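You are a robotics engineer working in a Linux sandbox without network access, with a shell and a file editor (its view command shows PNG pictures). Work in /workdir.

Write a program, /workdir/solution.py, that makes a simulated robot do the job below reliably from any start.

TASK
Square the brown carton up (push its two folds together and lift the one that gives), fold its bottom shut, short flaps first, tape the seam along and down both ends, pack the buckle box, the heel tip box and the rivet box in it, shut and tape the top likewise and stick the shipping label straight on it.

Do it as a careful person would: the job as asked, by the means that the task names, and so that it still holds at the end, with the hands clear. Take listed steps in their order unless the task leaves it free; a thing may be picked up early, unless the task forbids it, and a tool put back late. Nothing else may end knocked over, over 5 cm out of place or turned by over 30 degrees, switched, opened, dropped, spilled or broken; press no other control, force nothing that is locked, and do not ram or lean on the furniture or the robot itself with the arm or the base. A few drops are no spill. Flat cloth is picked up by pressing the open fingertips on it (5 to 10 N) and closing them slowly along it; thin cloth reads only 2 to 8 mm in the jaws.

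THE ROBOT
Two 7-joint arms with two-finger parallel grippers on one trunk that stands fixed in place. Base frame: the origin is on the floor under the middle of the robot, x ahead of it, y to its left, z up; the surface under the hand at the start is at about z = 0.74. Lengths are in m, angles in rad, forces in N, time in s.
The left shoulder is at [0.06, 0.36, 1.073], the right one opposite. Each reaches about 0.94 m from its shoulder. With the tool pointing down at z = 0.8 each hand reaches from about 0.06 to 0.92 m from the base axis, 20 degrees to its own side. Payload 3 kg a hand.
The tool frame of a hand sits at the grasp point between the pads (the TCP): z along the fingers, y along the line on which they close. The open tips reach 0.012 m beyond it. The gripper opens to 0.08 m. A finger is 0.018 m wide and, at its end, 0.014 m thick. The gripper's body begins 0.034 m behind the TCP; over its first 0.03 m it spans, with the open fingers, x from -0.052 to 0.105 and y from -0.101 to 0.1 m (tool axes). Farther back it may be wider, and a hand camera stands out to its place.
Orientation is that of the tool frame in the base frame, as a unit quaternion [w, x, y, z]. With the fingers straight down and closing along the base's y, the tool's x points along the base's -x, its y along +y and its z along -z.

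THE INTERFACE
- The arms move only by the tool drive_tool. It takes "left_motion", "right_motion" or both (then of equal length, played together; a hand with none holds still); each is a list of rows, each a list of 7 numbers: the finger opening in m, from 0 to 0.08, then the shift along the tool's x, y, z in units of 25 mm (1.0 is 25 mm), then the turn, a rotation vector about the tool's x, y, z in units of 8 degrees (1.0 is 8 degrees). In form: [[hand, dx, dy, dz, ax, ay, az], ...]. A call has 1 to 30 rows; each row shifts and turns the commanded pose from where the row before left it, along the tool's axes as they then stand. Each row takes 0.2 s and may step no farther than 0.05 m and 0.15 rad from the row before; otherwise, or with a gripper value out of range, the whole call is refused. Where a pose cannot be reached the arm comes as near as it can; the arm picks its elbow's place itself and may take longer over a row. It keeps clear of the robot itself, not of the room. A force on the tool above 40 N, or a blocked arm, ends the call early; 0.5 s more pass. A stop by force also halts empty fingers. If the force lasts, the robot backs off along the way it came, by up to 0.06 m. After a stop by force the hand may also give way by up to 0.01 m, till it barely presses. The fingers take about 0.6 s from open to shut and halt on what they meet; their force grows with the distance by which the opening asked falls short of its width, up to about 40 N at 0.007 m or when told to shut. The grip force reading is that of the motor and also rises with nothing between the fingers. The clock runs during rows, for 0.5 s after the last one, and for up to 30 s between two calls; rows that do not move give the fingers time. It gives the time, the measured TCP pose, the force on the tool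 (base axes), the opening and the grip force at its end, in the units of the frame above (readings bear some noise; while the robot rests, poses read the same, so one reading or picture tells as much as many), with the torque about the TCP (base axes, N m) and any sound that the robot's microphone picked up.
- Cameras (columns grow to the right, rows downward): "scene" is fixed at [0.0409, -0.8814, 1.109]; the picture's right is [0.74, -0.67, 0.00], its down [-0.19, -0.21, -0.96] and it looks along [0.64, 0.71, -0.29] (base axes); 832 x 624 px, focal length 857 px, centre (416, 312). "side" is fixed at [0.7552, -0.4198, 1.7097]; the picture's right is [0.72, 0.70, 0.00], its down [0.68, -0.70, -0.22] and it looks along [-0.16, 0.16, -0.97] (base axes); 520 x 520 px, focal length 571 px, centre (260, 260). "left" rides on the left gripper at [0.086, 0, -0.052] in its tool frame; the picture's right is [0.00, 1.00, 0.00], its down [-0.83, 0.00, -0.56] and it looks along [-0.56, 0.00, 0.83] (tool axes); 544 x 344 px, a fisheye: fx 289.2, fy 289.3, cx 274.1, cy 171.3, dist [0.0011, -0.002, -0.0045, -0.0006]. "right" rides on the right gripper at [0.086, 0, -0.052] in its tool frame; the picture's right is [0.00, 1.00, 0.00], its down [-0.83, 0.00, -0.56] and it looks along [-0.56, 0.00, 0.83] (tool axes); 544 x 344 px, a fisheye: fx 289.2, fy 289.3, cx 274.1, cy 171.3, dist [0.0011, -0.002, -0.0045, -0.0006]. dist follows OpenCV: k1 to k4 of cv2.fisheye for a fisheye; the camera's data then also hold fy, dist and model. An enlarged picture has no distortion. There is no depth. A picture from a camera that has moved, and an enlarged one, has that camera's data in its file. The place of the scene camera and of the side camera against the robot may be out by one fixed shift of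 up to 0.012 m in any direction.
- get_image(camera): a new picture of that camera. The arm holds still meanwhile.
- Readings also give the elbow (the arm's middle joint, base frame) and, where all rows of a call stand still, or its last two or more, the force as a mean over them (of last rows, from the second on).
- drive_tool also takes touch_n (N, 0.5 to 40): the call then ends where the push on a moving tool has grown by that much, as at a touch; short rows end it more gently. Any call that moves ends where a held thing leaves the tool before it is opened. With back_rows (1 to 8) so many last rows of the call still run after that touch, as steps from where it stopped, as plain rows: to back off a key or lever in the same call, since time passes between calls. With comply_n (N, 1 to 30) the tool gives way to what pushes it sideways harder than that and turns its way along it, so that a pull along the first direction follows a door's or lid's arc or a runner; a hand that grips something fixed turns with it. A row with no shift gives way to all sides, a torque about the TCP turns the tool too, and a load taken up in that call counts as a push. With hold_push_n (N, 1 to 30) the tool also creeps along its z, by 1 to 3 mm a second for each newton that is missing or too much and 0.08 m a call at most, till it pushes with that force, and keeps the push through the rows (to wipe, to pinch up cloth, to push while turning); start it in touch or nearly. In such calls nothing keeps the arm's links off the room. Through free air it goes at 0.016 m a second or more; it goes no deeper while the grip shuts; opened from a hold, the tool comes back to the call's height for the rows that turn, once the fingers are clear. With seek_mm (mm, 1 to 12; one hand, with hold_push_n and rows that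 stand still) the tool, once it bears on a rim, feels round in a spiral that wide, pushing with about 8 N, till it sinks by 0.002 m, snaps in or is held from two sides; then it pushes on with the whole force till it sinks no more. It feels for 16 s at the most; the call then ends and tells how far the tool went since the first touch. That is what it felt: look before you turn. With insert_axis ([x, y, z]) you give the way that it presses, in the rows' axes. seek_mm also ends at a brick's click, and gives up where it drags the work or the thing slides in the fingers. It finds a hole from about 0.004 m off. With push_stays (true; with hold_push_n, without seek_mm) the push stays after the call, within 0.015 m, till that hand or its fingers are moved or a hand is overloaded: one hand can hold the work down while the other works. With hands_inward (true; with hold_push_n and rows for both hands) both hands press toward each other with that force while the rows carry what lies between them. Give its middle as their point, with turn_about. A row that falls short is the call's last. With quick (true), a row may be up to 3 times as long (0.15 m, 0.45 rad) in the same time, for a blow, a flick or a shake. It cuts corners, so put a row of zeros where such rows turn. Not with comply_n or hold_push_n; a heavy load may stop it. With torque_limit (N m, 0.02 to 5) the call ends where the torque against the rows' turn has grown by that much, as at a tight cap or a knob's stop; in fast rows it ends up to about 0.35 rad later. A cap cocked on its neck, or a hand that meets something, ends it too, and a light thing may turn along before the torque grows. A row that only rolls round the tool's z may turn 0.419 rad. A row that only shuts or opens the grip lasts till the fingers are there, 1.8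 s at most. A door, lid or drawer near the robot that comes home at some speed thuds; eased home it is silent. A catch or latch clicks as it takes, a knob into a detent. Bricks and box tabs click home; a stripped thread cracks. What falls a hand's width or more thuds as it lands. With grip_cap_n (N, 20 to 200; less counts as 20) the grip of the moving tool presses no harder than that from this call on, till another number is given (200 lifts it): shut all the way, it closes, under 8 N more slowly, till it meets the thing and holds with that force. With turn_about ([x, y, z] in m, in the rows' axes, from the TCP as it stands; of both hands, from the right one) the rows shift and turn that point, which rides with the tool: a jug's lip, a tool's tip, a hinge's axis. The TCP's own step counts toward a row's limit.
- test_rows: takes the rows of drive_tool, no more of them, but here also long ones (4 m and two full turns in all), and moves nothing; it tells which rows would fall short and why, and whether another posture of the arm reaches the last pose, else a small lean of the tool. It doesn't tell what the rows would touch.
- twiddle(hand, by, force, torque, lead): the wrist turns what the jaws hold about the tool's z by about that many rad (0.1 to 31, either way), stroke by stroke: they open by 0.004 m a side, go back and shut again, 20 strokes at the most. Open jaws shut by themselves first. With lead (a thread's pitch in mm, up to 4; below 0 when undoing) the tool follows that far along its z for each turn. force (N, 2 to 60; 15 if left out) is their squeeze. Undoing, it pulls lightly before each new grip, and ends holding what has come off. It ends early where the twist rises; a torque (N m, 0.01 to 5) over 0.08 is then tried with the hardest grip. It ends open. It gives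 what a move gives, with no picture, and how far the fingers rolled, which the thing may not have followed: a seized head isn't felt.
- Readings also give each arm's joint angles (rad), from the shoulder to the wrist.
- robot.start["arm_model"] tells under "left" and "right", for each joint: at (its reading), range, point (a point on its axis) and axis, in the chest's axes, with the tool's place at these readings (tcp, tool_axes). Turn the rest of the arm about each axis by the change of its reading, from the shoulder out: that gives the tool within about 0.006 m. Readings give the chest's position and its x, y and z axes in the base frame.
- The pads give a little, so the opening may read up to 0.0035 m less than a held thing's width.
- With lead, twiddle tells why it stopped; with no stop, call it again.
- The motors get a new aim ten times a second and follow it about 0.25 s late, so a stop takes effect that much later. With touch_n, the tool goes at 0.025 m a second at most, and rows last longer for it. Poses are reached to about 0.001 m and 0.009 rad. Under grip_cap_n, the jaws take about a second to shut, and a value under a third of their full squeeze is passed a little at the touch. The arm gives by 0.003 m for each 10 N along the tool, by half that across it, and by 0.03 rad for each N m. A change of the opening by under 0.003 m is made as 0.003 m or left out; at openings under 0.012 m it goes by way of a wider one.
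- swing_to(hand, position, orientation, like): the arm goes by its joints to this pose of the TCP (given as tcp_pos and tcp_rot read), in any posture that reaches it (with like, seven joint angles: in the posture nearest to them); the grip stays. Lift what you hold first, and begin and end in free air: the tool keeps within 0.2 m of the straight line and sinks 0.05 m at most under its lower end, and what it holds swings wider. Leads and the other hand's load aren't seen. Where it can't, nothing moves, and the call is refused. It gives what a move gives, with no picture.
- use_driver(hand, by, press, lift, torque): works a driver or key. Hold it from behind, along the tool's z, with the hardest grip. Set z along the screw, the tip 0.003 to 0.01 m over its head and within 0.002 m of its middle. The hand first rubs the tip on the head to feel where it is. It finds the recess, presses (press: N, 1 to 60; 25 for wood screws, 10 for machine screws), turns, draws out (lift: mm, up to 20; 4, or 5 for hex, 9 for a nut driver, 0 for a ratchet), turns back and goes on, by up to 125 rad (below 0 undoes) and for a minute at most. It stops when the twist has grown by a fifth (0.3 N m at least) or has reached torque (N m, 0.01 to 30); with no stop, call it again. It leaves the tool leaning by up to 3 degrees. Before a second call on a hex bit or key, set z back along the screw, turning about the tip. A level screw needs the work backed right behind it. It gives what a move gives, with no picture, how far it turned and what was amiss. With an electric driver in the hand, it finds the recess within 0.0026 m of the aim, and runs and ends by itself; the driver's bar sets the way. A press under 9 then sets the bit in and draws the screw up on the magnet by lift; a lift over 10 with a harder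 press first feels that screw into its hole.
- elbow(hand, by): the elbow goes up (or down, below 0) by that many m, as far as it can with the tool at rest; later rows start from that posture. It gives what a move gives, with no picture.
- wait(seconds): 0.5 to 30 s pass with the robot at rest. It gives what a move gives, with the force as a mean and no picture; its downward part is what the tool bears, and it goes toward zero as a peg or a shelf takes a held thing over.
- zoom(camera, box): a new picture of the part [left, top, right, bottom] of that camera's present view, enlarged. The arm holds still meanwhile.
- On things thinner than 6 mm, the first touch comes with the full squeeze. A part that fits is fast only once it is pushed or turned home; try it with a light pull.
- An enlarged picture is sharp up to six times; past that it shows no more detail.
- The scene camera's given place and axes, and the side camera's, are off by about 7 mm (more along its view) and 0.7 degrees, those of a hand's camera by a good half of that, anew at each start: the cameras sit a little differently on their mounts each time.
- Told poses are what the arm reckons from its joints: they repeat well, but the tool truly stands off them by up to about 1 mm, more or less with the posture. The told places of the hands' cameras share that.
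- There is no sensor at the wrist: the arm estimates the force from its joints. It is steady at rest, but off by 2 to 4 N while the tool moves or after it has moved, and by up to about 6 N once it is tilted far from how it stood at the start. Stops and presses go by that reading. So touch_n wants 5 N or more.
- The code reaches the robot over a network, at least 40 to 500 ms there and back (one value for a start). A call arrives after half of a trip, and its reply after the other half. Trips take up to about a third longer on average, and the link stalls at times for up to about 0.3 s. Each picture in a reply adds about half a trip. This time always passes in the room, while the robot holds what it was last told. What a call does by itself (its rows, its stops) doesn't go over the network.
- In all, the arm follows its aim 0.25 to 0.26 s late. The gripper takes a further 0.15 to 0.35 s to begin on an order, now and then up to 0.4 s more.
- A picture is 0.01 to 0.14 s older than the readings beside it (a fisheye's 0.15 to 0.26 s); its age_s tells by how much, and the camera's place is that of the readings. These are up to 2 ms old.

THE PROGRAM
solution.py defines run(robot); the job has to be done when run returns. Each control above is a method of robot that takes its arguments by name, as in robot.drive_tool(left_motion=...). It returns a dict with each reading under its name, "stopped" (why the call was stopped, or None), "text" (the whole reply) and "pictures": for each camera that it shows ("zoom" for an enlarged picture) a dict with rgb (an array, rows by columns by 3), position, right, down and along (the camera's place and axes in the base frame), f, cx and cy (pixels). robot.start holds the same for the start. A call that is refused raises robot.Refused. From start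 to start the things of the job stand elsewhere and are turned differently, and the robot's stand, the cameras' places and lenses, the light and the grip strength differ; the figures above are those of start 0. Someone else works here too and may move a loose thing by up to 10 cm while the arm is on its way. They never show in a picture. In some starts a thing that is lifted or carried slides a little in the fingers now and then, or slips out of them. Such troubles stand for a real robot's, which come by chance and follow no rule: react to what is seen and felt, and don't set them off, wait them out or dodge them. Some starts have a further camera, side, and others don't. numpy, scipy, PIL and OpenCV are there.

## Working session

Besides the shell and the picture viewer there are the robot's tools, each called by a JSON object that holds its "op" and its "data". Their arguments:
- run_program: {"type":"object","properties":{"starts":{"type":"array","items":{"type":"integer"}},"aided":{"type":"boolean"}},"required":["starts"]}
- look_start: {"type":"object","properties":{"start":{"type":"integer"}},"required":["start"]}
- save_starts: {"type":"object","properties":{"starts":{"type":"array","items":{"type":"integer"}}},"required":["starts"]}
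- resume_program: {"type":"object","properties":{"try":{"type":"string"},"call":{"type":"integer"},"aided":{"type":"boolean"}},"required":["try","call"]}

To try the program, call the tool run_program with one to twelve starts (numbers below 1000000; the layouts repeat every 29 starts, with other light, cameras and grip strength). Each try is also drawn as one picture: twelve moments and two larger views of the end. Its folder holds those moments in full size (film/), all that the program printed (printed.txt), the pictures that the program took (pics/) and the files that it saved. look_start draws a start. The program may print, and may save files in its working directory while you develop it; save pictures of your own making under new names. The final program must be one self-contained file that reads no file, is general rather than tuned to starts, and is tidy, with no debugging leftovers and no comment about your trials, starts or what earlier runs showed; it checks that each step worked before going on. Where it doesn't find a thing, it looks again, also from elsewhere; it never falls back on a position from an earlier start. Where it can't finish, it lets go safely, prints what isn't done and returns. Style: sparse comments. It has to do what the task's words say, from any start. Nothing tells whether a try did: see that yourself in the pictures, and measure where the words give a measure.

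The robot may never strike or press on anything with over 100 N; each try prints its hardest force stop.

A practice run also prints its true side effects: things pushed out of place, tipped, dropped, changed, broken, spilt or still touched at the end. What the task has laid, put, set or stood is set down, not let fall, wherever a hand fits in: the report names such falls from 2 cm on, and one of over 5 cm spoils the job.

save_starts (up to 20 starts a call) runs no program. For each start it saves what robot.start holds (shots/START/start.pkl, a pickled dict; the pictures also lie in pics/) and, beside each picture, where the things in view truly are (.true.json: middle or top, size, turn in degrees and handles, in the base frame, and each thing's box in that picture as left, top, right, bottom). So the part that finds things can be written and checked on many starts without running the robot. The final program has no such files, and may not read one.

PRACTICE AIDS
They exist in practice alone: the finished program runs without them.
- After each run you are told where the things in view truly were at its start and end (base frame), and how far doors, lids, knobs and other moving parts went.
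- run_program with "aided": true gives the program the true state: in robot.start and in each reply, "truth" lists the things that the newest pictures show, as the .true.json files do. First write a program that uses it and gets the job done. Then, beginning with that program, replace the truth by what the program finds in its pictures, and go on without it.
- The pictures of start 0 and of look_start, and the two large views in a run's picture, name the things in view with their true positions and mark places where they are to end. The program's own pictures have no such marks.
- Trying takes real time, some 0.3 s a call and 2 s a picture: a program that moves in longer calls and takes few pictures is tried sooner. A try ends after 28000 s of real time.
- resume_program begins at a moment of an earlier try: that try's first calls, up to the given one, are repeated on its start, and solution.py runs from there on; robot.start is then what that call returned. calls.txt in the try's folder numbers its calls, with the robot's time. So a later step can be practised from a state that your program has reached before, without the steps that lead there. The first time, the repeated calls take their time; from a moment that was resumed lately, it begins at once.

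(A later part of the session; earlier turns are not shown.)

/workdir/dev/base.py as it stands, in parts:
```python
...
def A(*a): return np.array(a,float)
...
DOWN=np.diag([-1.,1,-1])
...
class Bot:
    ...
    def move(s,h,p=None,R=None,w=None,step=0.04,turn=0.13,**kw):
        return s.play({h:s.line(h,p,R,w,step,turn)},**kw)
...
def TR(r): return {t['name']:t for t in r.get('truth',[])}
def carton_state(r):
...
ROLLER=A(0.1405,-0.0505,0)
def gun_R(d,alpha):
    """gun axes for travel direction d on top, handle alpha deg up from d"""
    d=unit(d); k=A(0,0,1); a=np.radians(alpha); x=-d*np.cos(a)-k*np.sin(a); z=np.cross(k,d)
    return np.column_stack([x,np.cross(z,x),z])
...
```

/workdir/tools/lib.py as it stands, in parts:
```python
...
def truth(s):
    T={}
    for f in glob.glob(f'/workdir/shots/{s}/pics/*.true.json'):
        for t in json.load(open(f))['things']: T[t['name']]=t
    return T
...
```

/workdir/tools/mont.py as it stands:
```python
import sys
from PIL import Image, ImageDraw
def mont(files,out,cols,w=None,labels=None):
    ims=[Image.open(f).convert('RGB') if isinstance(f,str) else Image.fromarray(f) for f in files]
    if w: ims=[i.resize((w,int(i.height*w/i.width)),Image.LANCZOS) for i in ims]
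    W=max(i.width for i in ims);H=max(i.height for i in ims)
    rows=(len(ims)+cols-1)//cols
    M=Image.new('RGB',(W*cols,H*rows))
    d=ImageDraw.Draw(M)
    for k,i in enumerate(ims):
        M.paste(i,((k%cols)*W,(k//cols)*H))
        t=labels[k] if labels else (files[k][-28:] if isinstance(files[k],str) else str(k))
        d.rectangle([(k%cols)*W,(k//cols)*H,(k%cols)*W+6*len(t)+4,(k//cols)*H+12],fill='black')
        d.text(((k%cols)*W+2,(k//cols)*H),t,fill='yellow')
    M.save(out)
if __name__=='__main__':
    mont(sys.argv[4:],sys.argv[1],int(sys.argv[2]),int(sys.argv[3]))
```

{"op": "run_program", "data": {"starts": [0], "aided": true}}

```text
start 0: the program ran to its end; ended at 23 s after 12 calls; force stops 0; side effects: ct gun is still touched; picture: runs/014_start0/film.png
truly, at the start (base frame, m): brown carton middle [0.55, -0.288, 0.742], turned -98.0 degrees; buckle box middle [0.436, 0.031, 0.766], turned 101.0 degrees; brown carton inside top [0.509, -0.282, 0.818], turned -98.0 degrees; heel tip box middle [0.522, 0.048, 0.767], turned 101.0 degrees; rivet box middle [0.604, 0.064, 0.764], turned 101.0 degrees; shipping label middle [0.722, -0.034, 0.815], turned -91.0 degrees; brown carton front bottom flap middle [0.465, -0.275, 0.742], turned to 0.0 degrees (shut 90.0, open 0.0); brown carton left bottom flap middle [0.473, -0.246, 0.748], turned to 0.0 degrees (shut 90.0, open 0.0); brown carton back bottom flap middle [0.444, -0.424, 0.751], turned to 0.0 degrees (shut 90.0, open 0.0); brown carton right bottom flap middle [0.443, -0.454, 0.744], turned to -0.0 degrees (shut 90.0, open 0.0); brown carton left wall middle [0.555, -0.258, 0.748], turned to 2.0 degrees (shut 90.0, open 0.0); brown carton back wall middle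 [0.529, -0.436, 0.751], turned to 178.0 degrees (shut 90.0, open 0.0); brown carton right wall middle [0.525, -0.466, 0.744], turned to 2.0 degrees (shut 90.0, open 0.0); order board middle [0.521, 0.038, 0.744], turned 11.0 degrees; brown carton left top flap middle [0.636, -0.269, 0.748], turned to 0.0 degrees (shut 90.0, open 0.0); brown carton front top flap middle [0.636, -0.3, 0.742], turned to 0.0 degrees (shut 90.0, open 0.0)
truly, at the end (base frame, m): brown carton middle [0.55, -0.288, 0.742], turned -98.0 degrees; buckle box middle [0.436, 0.031, 0.766], turned 101.0 degrees; brown carton inside top [0.509, -0.282, 0.818], turned -98.0 degrees; heel tip box middle [0.522, 0.048, 0.767], turned 101.0 degrees; rivet box middle [0.604, 0.064, 0.764], turned 101.0 degrees; shipping label middle [0.722, -0.034, 0.815], turned -91.0 degrees; red tape gun middle [0.67, -0.299, 0.992], turned 95.0 degrees; brown carton left top flap middle [0.636, -0.269, 0.748], turned to 0.0 degrees (shut 90.0, open 0.0); brown carton front top flap middle [0.636, -0.3, 0.742], turned to 0.0 degrees (shut 90.0, open 0.0); brown carton left wall middle [0.555, -0.258, 0.748], turned to 2.0 degrees (shut 90.0, open 0.0); brown carton back top flap middle [0.615, -0.448, 0.751], turned to 0.0 degrees (shut 90.0, open 0.0); carton leaflet middle [0.906, -0.349, 0.873], turned -87.0 degrees; brown carton back wall middle [0.529, -0.436, 0.751], turned to 178.0 degrees (shut 90.0, open 0.0); order board middle [0.521, 0.038, 0.744], turned 11.0 degrees; brown carton left bottom flap middle [0.473, -0.246, 0.748], turned to 0.0 degrees (shut 90.0, open 0.0); brown carton right top flap middle [0.607, -0.477, 0.744], turned to -0.0 degrees (shut 90.0, open 0.0)
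truly, parts that move: brown carton front bottom flap turns from 90 (shut) to 0 (open) degrees: 0 at the start, 0 to 0 on the way, 0 at the end; brown carton left bottom flap turns from 90 (shut) to 0 (open) degrees: 0 at the start, 0 to 0 on the way, 0 at the end; brown carton back bottom flap turns from 90 (shut) to 0 (open) degrees: 0 at the start, 0 to 0 on the way, 0 at the end; brown carton right bottom flap turns from 90 (shut) to 0 (open) degrees: -0 at the start, -0 to -0 on the way, -0 at the end; brown carton left wall turns from 90 (shut) to 0 (open) degrees: 2 at the start, 2 to 2 on the way, 2 at the end; brown carton back wall turns from 90 (shut) to 0 (open) degrees: 178 at the start, 178 to 178 on the way, 178 at the end; brown carton right wall turns from 90 (shut) to 0 (open) degrees: 2 at the start, 2 to 2 on the way, 2 at the end; brown carton left top flap turns from 90 (shut) to 0 (open) degrees: 0 at the start, 0 to 0 on the way, 0 at the end
   gun [0.58, -0.684, 0.769] -4.0 0 in tool [-0.0476  0.0181 -0.0004] [ 0.0464  0.0006 -0.0009] w 0.0598 0.1 [-0.24, 0.19, 0.15] [0.2, -0.5, 0.4]
   gun [0.58, -0.684, 0.769] -4.0 0 in tool [-0.0475  0.0173 -0.0008] [ 0.0465 -0.0002 -0.0006] w 0.022 39.8 [-0.19, 0.1, 0.12] [-1.4, -0.4, 0.0]
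   gun [0.58, -0.684, 0.8] -4.0 0 in tool [-0.0468  0.0175 -0.0012] [ 0.0462  0.0002 -0.0004] w 0.022 40.1 [-0.18, 0.4, 0.08] [0.0, 0.0, -4.4]
   gun [0.579, -0.684, 0.95] -4.0 0 in tool [-0.047   0.0177 -0.0011] [ 0.047   0.0003 -0.0003] w 0.022 40.0 [-0.22, 0.26, 0.02] [-0.1, -0.1, -4.2]
   gun [0.579, -0.684, 0.95] -4.0 0 in tool [-0.0469  0.0177 -0.0012] [ 0.0471  0.0003 -0.0004] w 0.022 39.6 [-0.21, 0.23, 0.0] [-0.2, 0.0, -4.0]
[ 0.6529 -0.3     1.0375]
 left [0.5508 0.0317 1.086 ] err [ 0.1 -0.3 -0.1] 0.0 F [0.2, -0.1, -1.6] w 0.0801 q [0.463, 0.119, 0.133, 1.881, -0.017, 1.143, 0.602]
 right [ 0.652  -0.2999  1.0376] err [-0.9  0.1  0.1] 0.4 F [-4.2, 0.9, -2.5] w 0.022 q [-0.269, 0.489, -0.002, 1.868, 1.381, 1.765, 0.761]
   gun [0.67, -0.299, 0.992] 66.0 90 in tool [-0.0457  0.0177  0.0007] [0.0474 0.0003 0.0011] w 0.022 40.3 [-0.14, -0.21, -0.29] [-4.2, 0.9, -2.5]
```

```bash
cd /workdir; cat > tools/v.sh <<'E'
#!/bin/bash
# v.sh cols width [run] : montage of all pictures the last run took itself
R=${3:-$(ls -d /workdir/runs/* | sort -V | tail -1)}
python3 /workdir/tools/mont.py /workdir/v/m.png $1 $2 $(ls $R/pics/*.png | grep -v /000_ | ${SEL:-cat})
E
chmod +x tools/v.sh; tools/v.sh 2 600
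```

```text
(no output)
```

View /workdir/v/m.png

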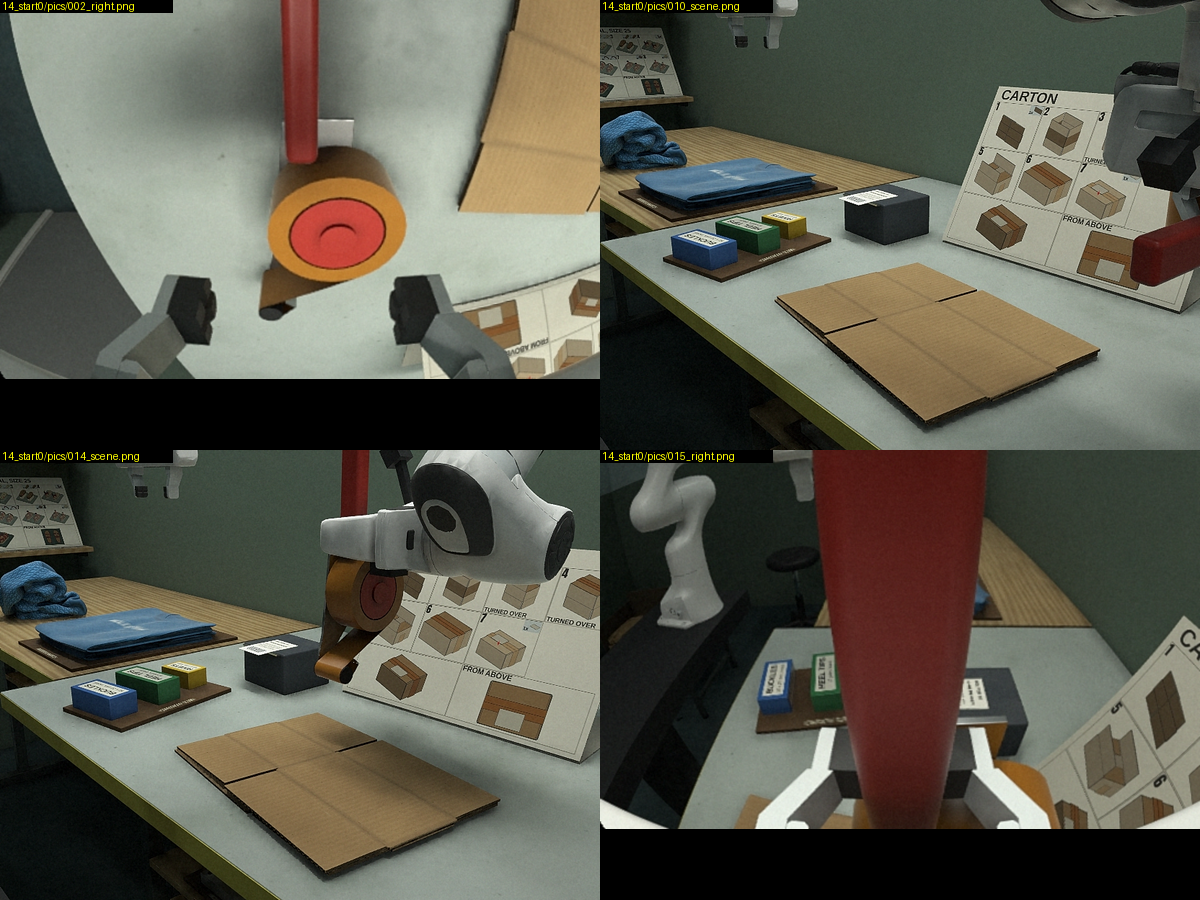

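```bash
cd /workdir; echo ------; cat dev/base.py; echo ------; cat dev/e1.py; ls runs dev tools
```

```text
------
import numpy as np, cv2, time, pickle
from scipy.spatial.transform import Rotation as Rot
np.set_printoptions(precision=4, suppress=True, linewidth=200)
def A(*a): return np.array(a,float)
def unit(v): v=np.asarray(v,float); return v/np.linalg.norm(v)
def quat2R(q): return Rot.from_quat([q[1],q[2],q[3],q[0]]).as_matrix()
def R2quat(R): q=Rot.from_matrix(R).as_quat(); return [q[3],q[0],q[1],q[2]]
def rot(axis,deg): return Rot.from_rotvec(unit(axis)*np.radians(deg)).as_matrix()
def Rz(d): return rot([0,0,1],d)
DOWN=np.diag([-1.,1,-1])
def frame(z,y):
    z=unit(z); y=np.asarray(y,float); y=unit(y-z*(y@z)); return np.column_stack([np.cross(y,z),y,z])
class Bot:
    def __init__(s,robot):
        s.r=robot; s.last=robot.start; s.cmd={}; s.w={}
        for h in('left','right'):
            s.sync(h); s.w[h]=min(0.08,s.last[h+'_width'])
    def pose(s,h): return np.array(s.last[h+'_tcp_pos']),quat2R(s.last[h+'_tcp_rot'])
    def sync(s,h): s.cmd[h]=s.pose(h)
    def rows(s,h,path):
        p,R=s.cmd[h]; out=[]
        for q,Q,w in path:
            d=R.T@(q-p)/0.025; a=Rot.from_matrix(R.T@Q).as_rotvec()/np.radians(8)
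            out.append([float(w),*map(float,d),*map(float,a)]); p,R=q,Q
        return out
    def line(s,h,p,R=None,w=None,step=0.04,turn=0.13,n=None):
        p0,R0=s.cmd[h]; p=p0 if p is None else np.asarray(p,float); R=R0 if R is None else R; w=s.w[h] if w is None else w
        rv=Rot.from_matrix(R0.T@R).as_rotvec()
        n=n or max(1,int(np.ceil(max(np.linalg.norm(p-p0)/step,np.linalg.norm(rv)/turn))))
        return [(p0+(p-p0)*k/n,R0@Rot.from_rotvec(rv*k/n).as_matrix(),w) for k in range(1,n+1)]
    def play(s,paths,**kw):
        n=max(len(p) for p in paths.values())
        paths={h:p+[p[-1]]*(n-len(p)) for h,p in paths.items()}
        for i in range(0,n,30):
            r=s.r.drive_tool(**{h+'_motion':s.rows(h,p[i:i+30]) for h,p in paths.items()},**kw)
            s.last=r
            for h,p in paths.items():
                q=p[i:i+30][-1]; s.cmd[h]=(q[0],q[1]); s.w[h]=q[2]
            if r['stopped']:
                print('STOP',r['stopped'][:90])
                for h in paths: s.sync(h)
                break
        return r
    def move(s,h,p=None,R=None,w=None,step=0.04,turn=0.13,**kw):
        return s.play({h:s.line(h,p,R,w,step,turn)},**kw)
    def show(s,tag=''):
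        r=s.last
        for h in('left','right'):
            p,R=s.pose(h)
            print(tag,h,p,'err',(p-s.cmd[h][0])*1000,round(np.degrees(Rot.from_matrix(R.T@s.cmd[h][1]).magnitude()),1),'F',r[h+'_contact_force'],'w',r[h+'_width'],'q',r[h+'_joint angles'])
CAMP=A(0.086,0,-0.052); CAMA=unit([-0.56,0,0.83])
def look_pose(target,dist,az,el):
    """tool pose whose camera looks at target; az = heading of the view, el = its pitch below level"""
    d=A(np.cos(np.radians(el))*np.cos(np.radians(az)),np.cos(np.radians(el))*np.sin(np.radians(az)),-np.sin(np.radians(el)))
    R=Rz(az)@rot([0,1,0],-(55.9-el))@DOWN
    return np.asarray(target)-d*dist-R@CAMP,R
def TR(r): return {t['name']:t for t in r.get('truth',[])}
def carton_state(r):
    T=TR(r); s=''
    if 'brown carton' in T:
        c=T['brown carton']; s+=f"C{c['centre']} yaw{c['yaw']} tilt{c['tilt']} "
    for n in [n for n in('right wall','left wall') if 'brown carton '+n in T][:1]:
        if 'brown carton '+n in T: s+=f"{n[0]}w{T['brown carton '+n]['now']:.1f} "
    for e in('bottom','top'):
        s+='| '+e[0].upper()+': '
        for n in('left','right','front','back'):
            k=f'brown carton {n} {e} flap'
            if k in T: s+=f"{n[0]}{T[k]['now']:.1f} "
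    return s
def st(b,tag=''):
    r=b.last
    print(tag,f"t{r['clock']}",carton_state(r),' L',np.round(b.pose('left')[0],4),r['left_contact_force'],' R',np.round(b.pose('right')[0],4),r['right_contact_force'],r.get('sound',''))
def st2(b,tag=''):
    r=b.last
    print(tag,carton_state(r),' FL',r['left_contact_force'],' FR',r['right_contact_force'],r.get('sound',''))
ROLLER=A(0.1405,-0.0505,0)
def gun_R(d,alpha):
    """gun axes for travel direction d on top, handle alpha deg up from d"""
    d=unit(d); k=A(0,0,1); a=np.radians(alpha); x=-d*np.cos(a)-k*np.sin(a); z=np.cross(k,d)
    return np.column_stack([x,np.cross(z,x),z])
def gun_truth(b):
    g=TR(b.last).get('red tape gun')
    if g:
        p,R=b.pose('right'); print('   gun',g['centre'],g['yaw'],g['tilt'],'in tool',R.T@(A(*g['centre'])-p),R.T@(A(*g['handles'][0])-p),'w',b.last['right_width'],b.last['right_grasp_force'],b.last['right_ft_torque'],b.last['right_contact_force'])
------
def run(robot):
    b=Bot(robot)
    G=A(0.58,-0.684,0.769); Rg=Rz(-4); grip=A(-0.047,-0.0176,0.0)
    R=Rg@DOWN
    b.move('right',G+Rg@grip+[0,0,0.15],R,0.06); robot.get_image(camera='right')
    b.move('right',G+Rg@grip); gun_truth(b)
    b.move('right',w=0.0); b.move('right'); gun_truth(b)
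    b.move('right',b.cmd['right'][0]+[0,0,0.03],step=0.005); gun_truth(b)
    b.move('right',b.cmd['right'][0]+[0,0,0.15],step=0.02); gun_truth(b)
    robot.get_image(camera='scene')
    b.last=robot.wait(seconds=3); gun_truth(b)
    def pose(P,al):
        Q=gun_R(A(-1,0,0),al); return P+Q@(grip-ROLLER),Q@DOWN
    p,R=pose(A(0.62,-0.3,0.85),90); print(p)
    b.move('right',p,R,step=0.02,turn=0.08); b.show(); gun_truth(b)
    robot.get_image(camera='scene'); robot.get_image(camera='right')
dev:
base.py
cam.py
e1.py
kin.py

runs:
003_start0
004_start0
005_start0
006_start0
007_start0
008_start0
009_start0
010_start0
011_start0
012_start0
013_start0
014_start0

tools:
lib.py
mont.py
v.sh
```

```bash
cd /workdir; cat dev/cam.py dev/kin.py tools/lib.py tools/v.sh tools/mont.py; ls start0 start0/pics; cat runs/014_start0/calls.txt
```

```text
def project(c,P):
    P=np.asarray(P,float); d=P-np.asarray(c['position'])
    x,y,z=d@np.asarray(c['right']),d@np.asarray(c['down']),d@np.asarray(c['along'])
    if c.get('model')=='fisheye':
        r=np.maximum(np.hypot(x,y),1e-9); t=np.arctan2(r,z); k=c['dist']; t2=t*t
        s=t*(1+t2*(k[0]+t2*(k[1]+t2*(k[2]+t2*k[3]))))/r
        s=np.where(t<1.45,s,1e6)
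        return np.stack([c['cx']+c['f']*s*x,c['cy']+c['fy']*s*y],-1)
    z=np.where(z>1e-3,z,1e-9)
    return np.stack([c['cx']+c['f']*x/z,c['cy']+c['f']*y/z],-1)
def ray(c,uv):
    uv=np.asarray(uv,float); x=(uv[...,0]-c['cx'])/c['f']; y=(uv[...,1]-c['cy'])/c.get('fy',c['f']); z=np.ones_like(x)
    if c.get('model')=='fisheye':
        r=np.maximum(np.hypot(x,y),1e-9); t=r.copy(); k=c['dist']
        for _ in range(8):
            t2=t*t; t=r/(1+t2*(k[0]+t2*(k[1]+t2*(k[2]+t2*k[3]))))
        x,y,z=x/r*np.sin(t),y/r*np.sin(t),np.cos(t)
    d=x[...,None]*np.asarray(c['right'])+y[...,None]*np.asarray(c['down'])+z[...,None]*np.asarray(c['along'])
    return d/np.linalg.norm(d,axis=-1,keepdims=True)
def on_z(c,uv,z):
    d=ray(c,uv); o=np.asarray(c['position']); return o+d*((z-o[2])/d[...,2])[...,None]
def ortho(c,z,x0,x1,y0,y1,res):
    X,Y=np.meshgrid(np.arange(x1,x0,-res),np.arange(y1,y0,-res),indexing='ij')
    uv=project(c,np.stack([X,Y,np.full_like(X,z)],-1)).astype(np.float32)-0.5
    return cv2.remap(c['rgb'],uv[...,0],uv[...,1],cv2.INTER_LINEAR)
class Arm:
    def __init__(s,model,chest=A(0,0,1.073)):
        s.at=A(*model['at']); s.lim=np.array(model['range']); s.pt=np.array(model['point'])+chest; s.ax=np.array([unit(a) for a in model['axis']])
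        s.tcp=A(*model['tcp'])+chest; u,_,v=np.linalg.svd(np.array(model['tool_axes']).T); s.R=u@v
        s.K=[np.array([[0,-a[2],a[1]],[a[2],0,-a[0]],[-a[1],a[0],0]]) for a in s.ax]; s.KK=[k@k for k in s.K]
    def fk(s,q):
        R=np.eye(3); t=np.zeros(3); P=[];X=[]
        for i in range(7):
            P.append(R@s.pt[i]+t); X.append(R@s.ax[i]); d=q[i]-s.at[i]
            Q=np.eye(3)+np.sin(d)*s.K[i]+(1-np.cos(d))*s.KK[i]
            t=t+R@(s.pt[i]-Q@s.pt[i]); R=R@Q
        return R@s.tcp+t,R@s.R,np.array(P),np.array(X)
    def ik(s,p,R,q,iters=60,margin=0.05,pull=0.0):
        q=np.array(q,float); mid=s.lim.mean(1)
        for _ in range(iters):
            a,Q,P,X=s.fk(q); e=np.r_[p-a,0.3*Rot.from_matrix(R@Q.T).as_rotvec()]
            if np.linalg.norm(e)<3e-4 and not pull: break
            J=np.vstack([np.cross(X,a-P).T,0.3*X.T]); Ji=J.T@np.linalg.inv(J@J.T+4e-4*np.eye(6))
            d=Ji@e
            if pull:
                u=(q-mid)/(0.5*(s.lim[:,1]-s.lim[:,0])); d+=(np.eye(7)-Ji@J)@(-pull*u**5)
            d*=min(1,0.3/max(np.abs(d).max(),1e-9))
            q=np.clip(q+d,s.lim[:,0]+margin,s.lim[:,1]-margin)
        return q,np.linalg.norm(e)
import json,glob,sys,os
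from PIL import Image
exec(open('/workdir/dev/base.py').read()); exec(open('/workdir/dev/cam.py').read())
sys.path.insert(0,'/workdir/tools')
from mont import mont
def loadpic(f):
    f=f.replace('.png','').replace('.json',''); c=json.load(open(f+'.json'))
    c={k:(np.array(v) if isinstance(v,list) else v) for k,v in c.items()}
    c['rgb']=np.array(Image.open(f+'.png').convert('RGB')); return c
def start(s): return pickle.load(open(f'/workdir/shots/{s}/start.pkl','rb'))
def truth(s):
    T={}
    for f in glob.glob(f'/workdir/shots/{s}/pics/*.true.json'):
        for t in json.load(open(f))['things']: T[t['name']]=t
    return T
def lastrun(k=-1): return sorted(glob.glob('/workdir/runs/*'),key=lambda f:int(os.path.basename(f).split('_')[0]))[k]
exec(open('/workdir/dev/kin.py').read())
#!/bin/bash
# v.sh cols width [run] : montage of all pictures the last run took itself
R=${3:-$(ls -d /workdir/runs/* | sort -V | tail -1)}
python3 /workdir/tools/mont.py /workdir/v/m.png $1 $2 $(ls $R/pics/*.png | grep -v /000_ | ${SEL:-cat})
import sys
from PIL import Image, ImageDraw
def mont(files,out,cols,w=None,labels=None):
    ims=[Image.open(f).convert('RGB') if isinstance(f,str) else Image.fromarray(f) for f in files]
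    if w: ims=[i.resize((w,int(i.height*w/i.width)),Image.LANCZOS) for i in ims]
    W=max(i.width for i in ims);H=max(i.height for i in ims)
    rows=(len(ims)+cols-1)//cols
    M=Image.new('RGB',(W*cols,H*rows))
    d=ImageDraw.Draw(M)
    for k,i in enumerate(ims):
        M.paste(i,((k%cols)*W,(k//cols)*H))
        t=labels[k] if labels else (files[k][-28:] if isinstance(files[k],str) else str(k))
        d.rectangle([(k%cols)*W,(k//cols)*H,(k%cols)*W+6*len(t)+4,(k//cols)*H+12],fill='black')
        d.text(((k%cols)*W+2,(k//cols)*H),t,fill='yellow')
    M.save(out)
if __name__=='__main__':
    mont(sys.argv[4:],sys.argv[1],int(sys.argv[2]),int(sys.argv[3]))
start0:
pics

start0/pics:
000_left.json
000_left.png
000_right.json
000_right.png
000_scene.json
000_scene.png
000_side.json
000_side.png
1 2.9 s drive_tool
2 3.1 s get_image
3 4.9 s drive_tool
4 6.7 s drive_tool
5 7.6 s drive_tool
6 9.7 s drive_tool
7 12.1 s drive_tool
8 12.3 s get_image
9 16.2 s wait
10 22.1 s drive_tool
11 22.4 s get_image
12 22.7 s get_image
```

View /workdir/start0/pics/000_side.png

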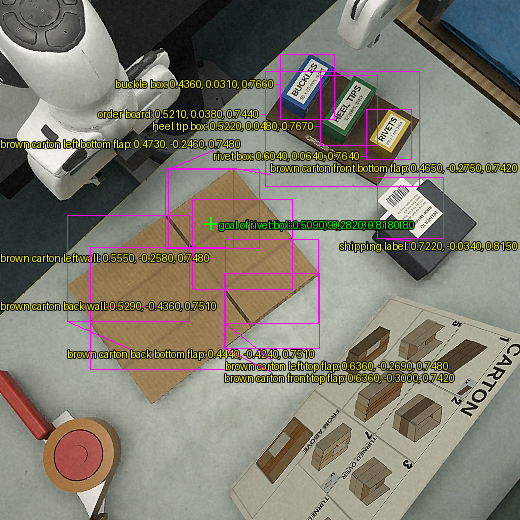

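View /workdir/start0/pics/000_scene.png

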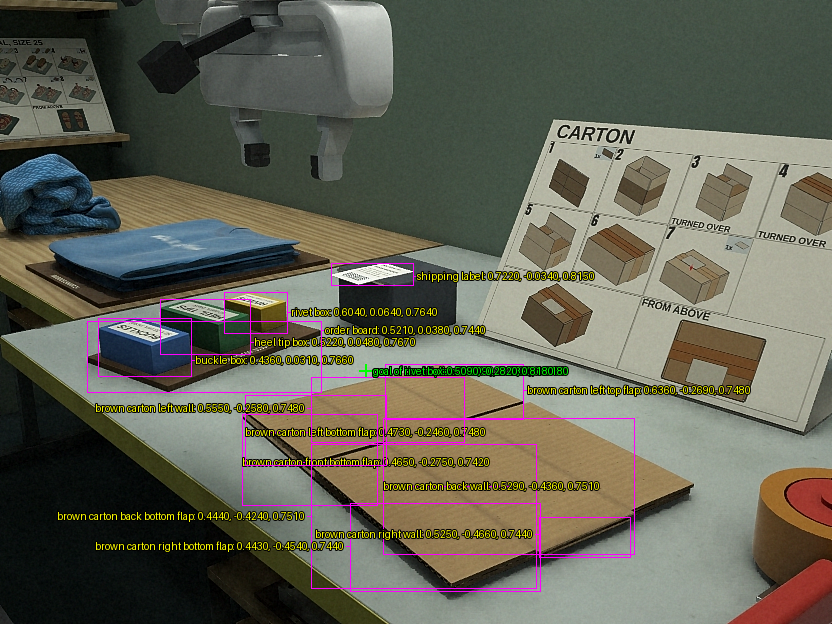

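```bash
cd /workdir; ls runs/014_start0/pics v; cat runs/014_start0/printed.txt | head -40; python3 - <<'E'
exec(open('tools/lib.py').read())
T=truth(0)
for k,t in T.items():
    if 'gun' in k or 'carton'==k[-6:] or 'label' in k or 'tape' in k: print(t)
E
```

```text
runs/014_start0/pics:
000_left.json
000_left.png
000_right.json
000_right.png
000_scene.json
000_scene.png
000_side.json
000_side.png
002_right.json
002_right.png
010_scene.json
010_scene.png
014_scene.json
014_scene.png
015_right.json
015_right.png

v:
m.png
m2.png
   gun [0.58, -0.684, 0.769] -4.0 0 in tool [-0.0476  0.0181 -0.0004] [ 0.0464  0.0006 -0.0009] w 0.0598 0.1 [-0.24, 0.19, 0.15] [0.2, -0.5, 0.4]
   gun [0.58, -0.684, 0.769] -4.0 0 in tool [-0.0475  0.0173 -0.0008] [ 0.0465 -0.0002 -0.0006] w 0.022 39.8 [-0.19, 0.1, 0.12] [-1.4, -0.4, 0.0]
   gun [0.58, -0.684, 0.8] -4.0 0 in tool [-0.0468  0.0175 -0.0012] [ 0.0462  0.0002 -0.0004] w 0.022 40.1 [-0.18, 0.4, 0.08] [0.0, 0.0, -4.4]
   gun [0.579, -0.684, 0.95] -4.0 0 in tool [-0.047   0.0177 -0.0011] [ 0.047   0.0003 -0.0003] w 0.022 40.0 [-0.22, 0.26, 0.02] [-0.1, -0.1, -4.2]
   gun [0.579, -0.684, 0.95] -4.0 0 in tool [-0.0469  0.0177 -0.0012] [ 0.0471  0.0003 -0.0004] w 0.022 39.6 [-0.21, 0.23, 0.0] [-0.2, 0.0, -4.0]
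[ 0.6529 -0.3     1.0375]
 left [0.5508 0.0317 1.086 ] err [ 0.1 -0.3 -0.1] 0.0 F [0.2, -0.1, -1.6] w 0.0801 q [0.463, 0.119, 0.133, 1.881, -0.017, 1.143, 0.602]
 right [ 0.652  -0.2999  1.0376] err [-0.9  0.1  0.1] 0.4 F [-4.2, 0.9, -2.5] w 0.022 q [-0.269, 0.489, -0.002, 1.868, 1.381, 1.765, 0.761]
   gun [0.67, -0.299, 0.992] 66.0 90 in tool [-0.0457  0.0177  0.0007] [0.0474 0.0003 0.0011] w 0.022 40.3 [-0.14, -0.21, -0.29] [-4.2, 0.9, -2.5]
{'name': 'brown carton', 'centre': [0.55, -0.288, 0.742], 'size': [0.21, 0.096, 0.004], 'yaw': -98.0, 'tilt': 0, 'foot_top_z': [0.74, 0.743], 'box': [38, 30, 140, 119]}
{'name': 'shipping label', 'centre': [0.722, -0.034, 0.815], 'size': [0.06, 0.09, 0.0], 'yaw': -91.0, 'tilt': 0, 'foot_top_z': [0.814, 0.816], 'box': [204, 166, 250, 218]}
```

```bash
cd /workdir; bash tools/v.sh 2 700 runs/014_start0
```

```text
(no output)
```

View /workdir/v/m.png

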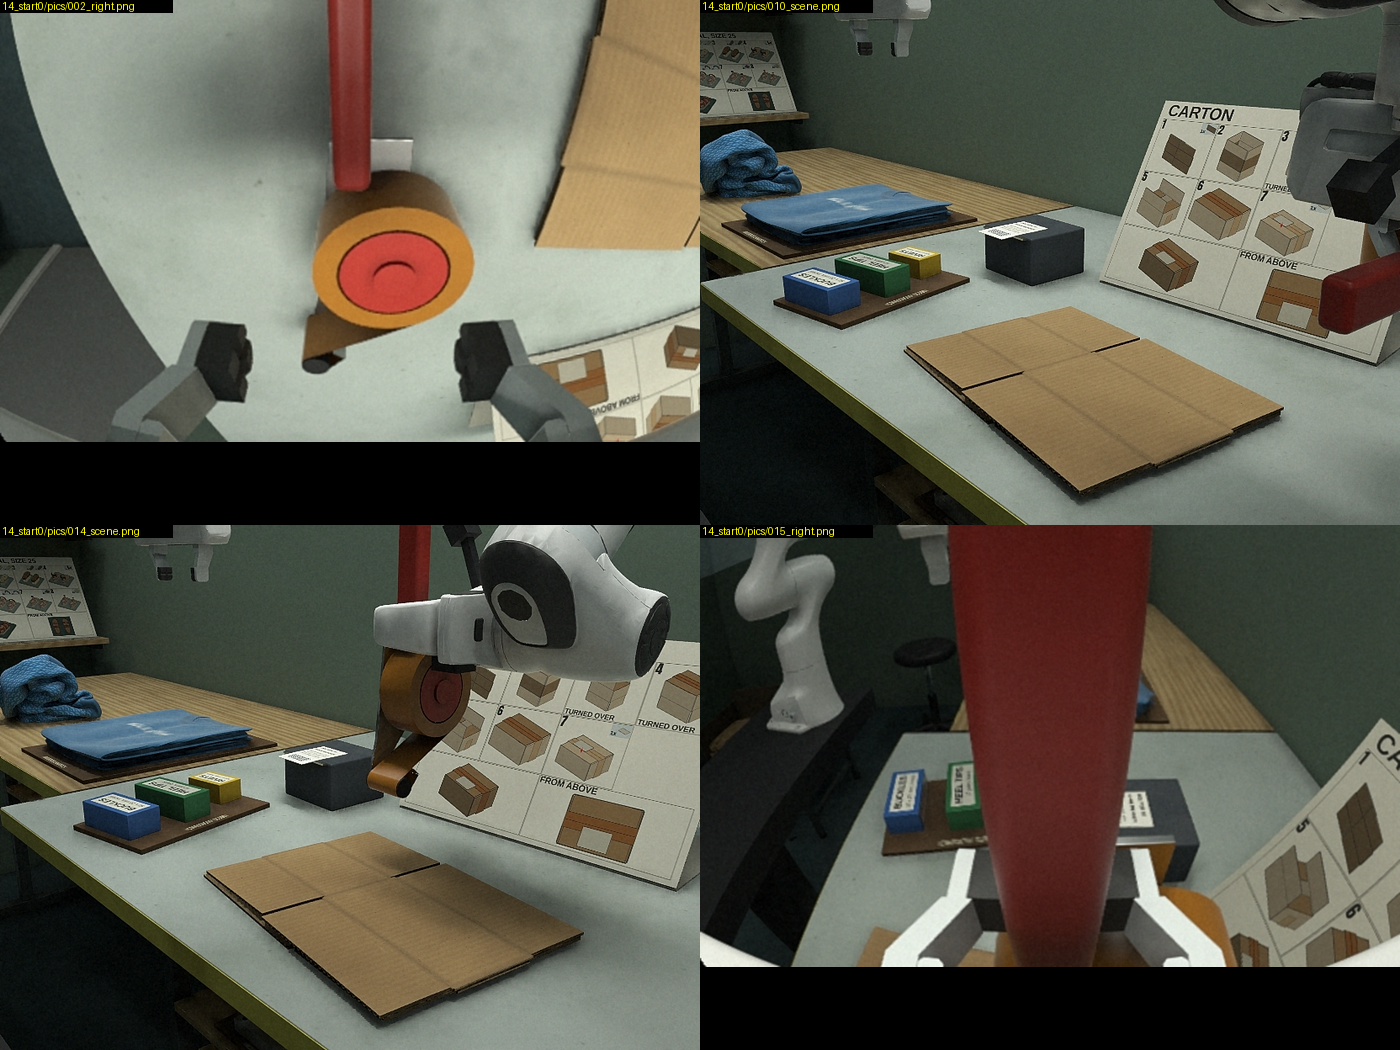

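```bash
cd /workdir; cat > dev/e1.py <<'E'
def run(robot):
    b=Bot(robot); b.w['right']=0.0
    grip=A(-0.047,-0.0176,0.0)
    def pose(P,al):
        Q=gun_R(A(-1,0,0),al); return P+Q@(grip-ROLLER),Q@DOWN
    def rp():
        p,R=b.pose('right'); return p+R@DOWN@(ROLLER-grip)
    def sh(t): 
        r=b.last; print(t,rp(),r['right_contact_force'],r['right_ft_torque'],'L',r['left_contact_force'],carton_state(r)[:40],r.get('sound',''),[ (k,v) for k,v in TR(r).items() if 'tape' in k and 'gun' not in k])
    b.move('left',A(0.555,-0.22,0.85),DOWN,0.03)
    b.move('left',A(0.555,-0.22,0.765)); b.move('left',A(0.555,-0.22,0.75),touch_n=6); b.move('left',b.cmd['left'][0]-[0,0,0.004]); sh('L')
    P=A(0.62,-0.42,0.80)
    b.move('right',*pose(P,50),step=0.02,turn=0.08); sh('over')
    b.move('right',*pose(P-[0,0,0.04],50),touch_n=6); sh('touch')
    P=rp()-[0,0,0.003]
    b.move('right',*pose(P,50)); sh('press')
    for k in range(7):
        P=P+[-0.02,0,0]; b.move('right',*pose(P,50),step=0.005); sh('drag')
    robot.get_image(camera='scene'); robot.get_image(camera='left')
    for al in (70,90,110,125,135,142,150):
        b.move('right',*pose(P,al),turn=0.05,step=0.01); sh(al)
    robot.get_image(camera='scene')
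    P=P+[0,0,0.05]; b.move('right',*pose(P,150),step=0.005); sh('up')
    robot.get_image(camera='scene'); print(b.last['text'])
    print(b.last.get('truth'))
E
cat dev/base.py dev/e1.py > solution.py
```

```text
(no output)
```

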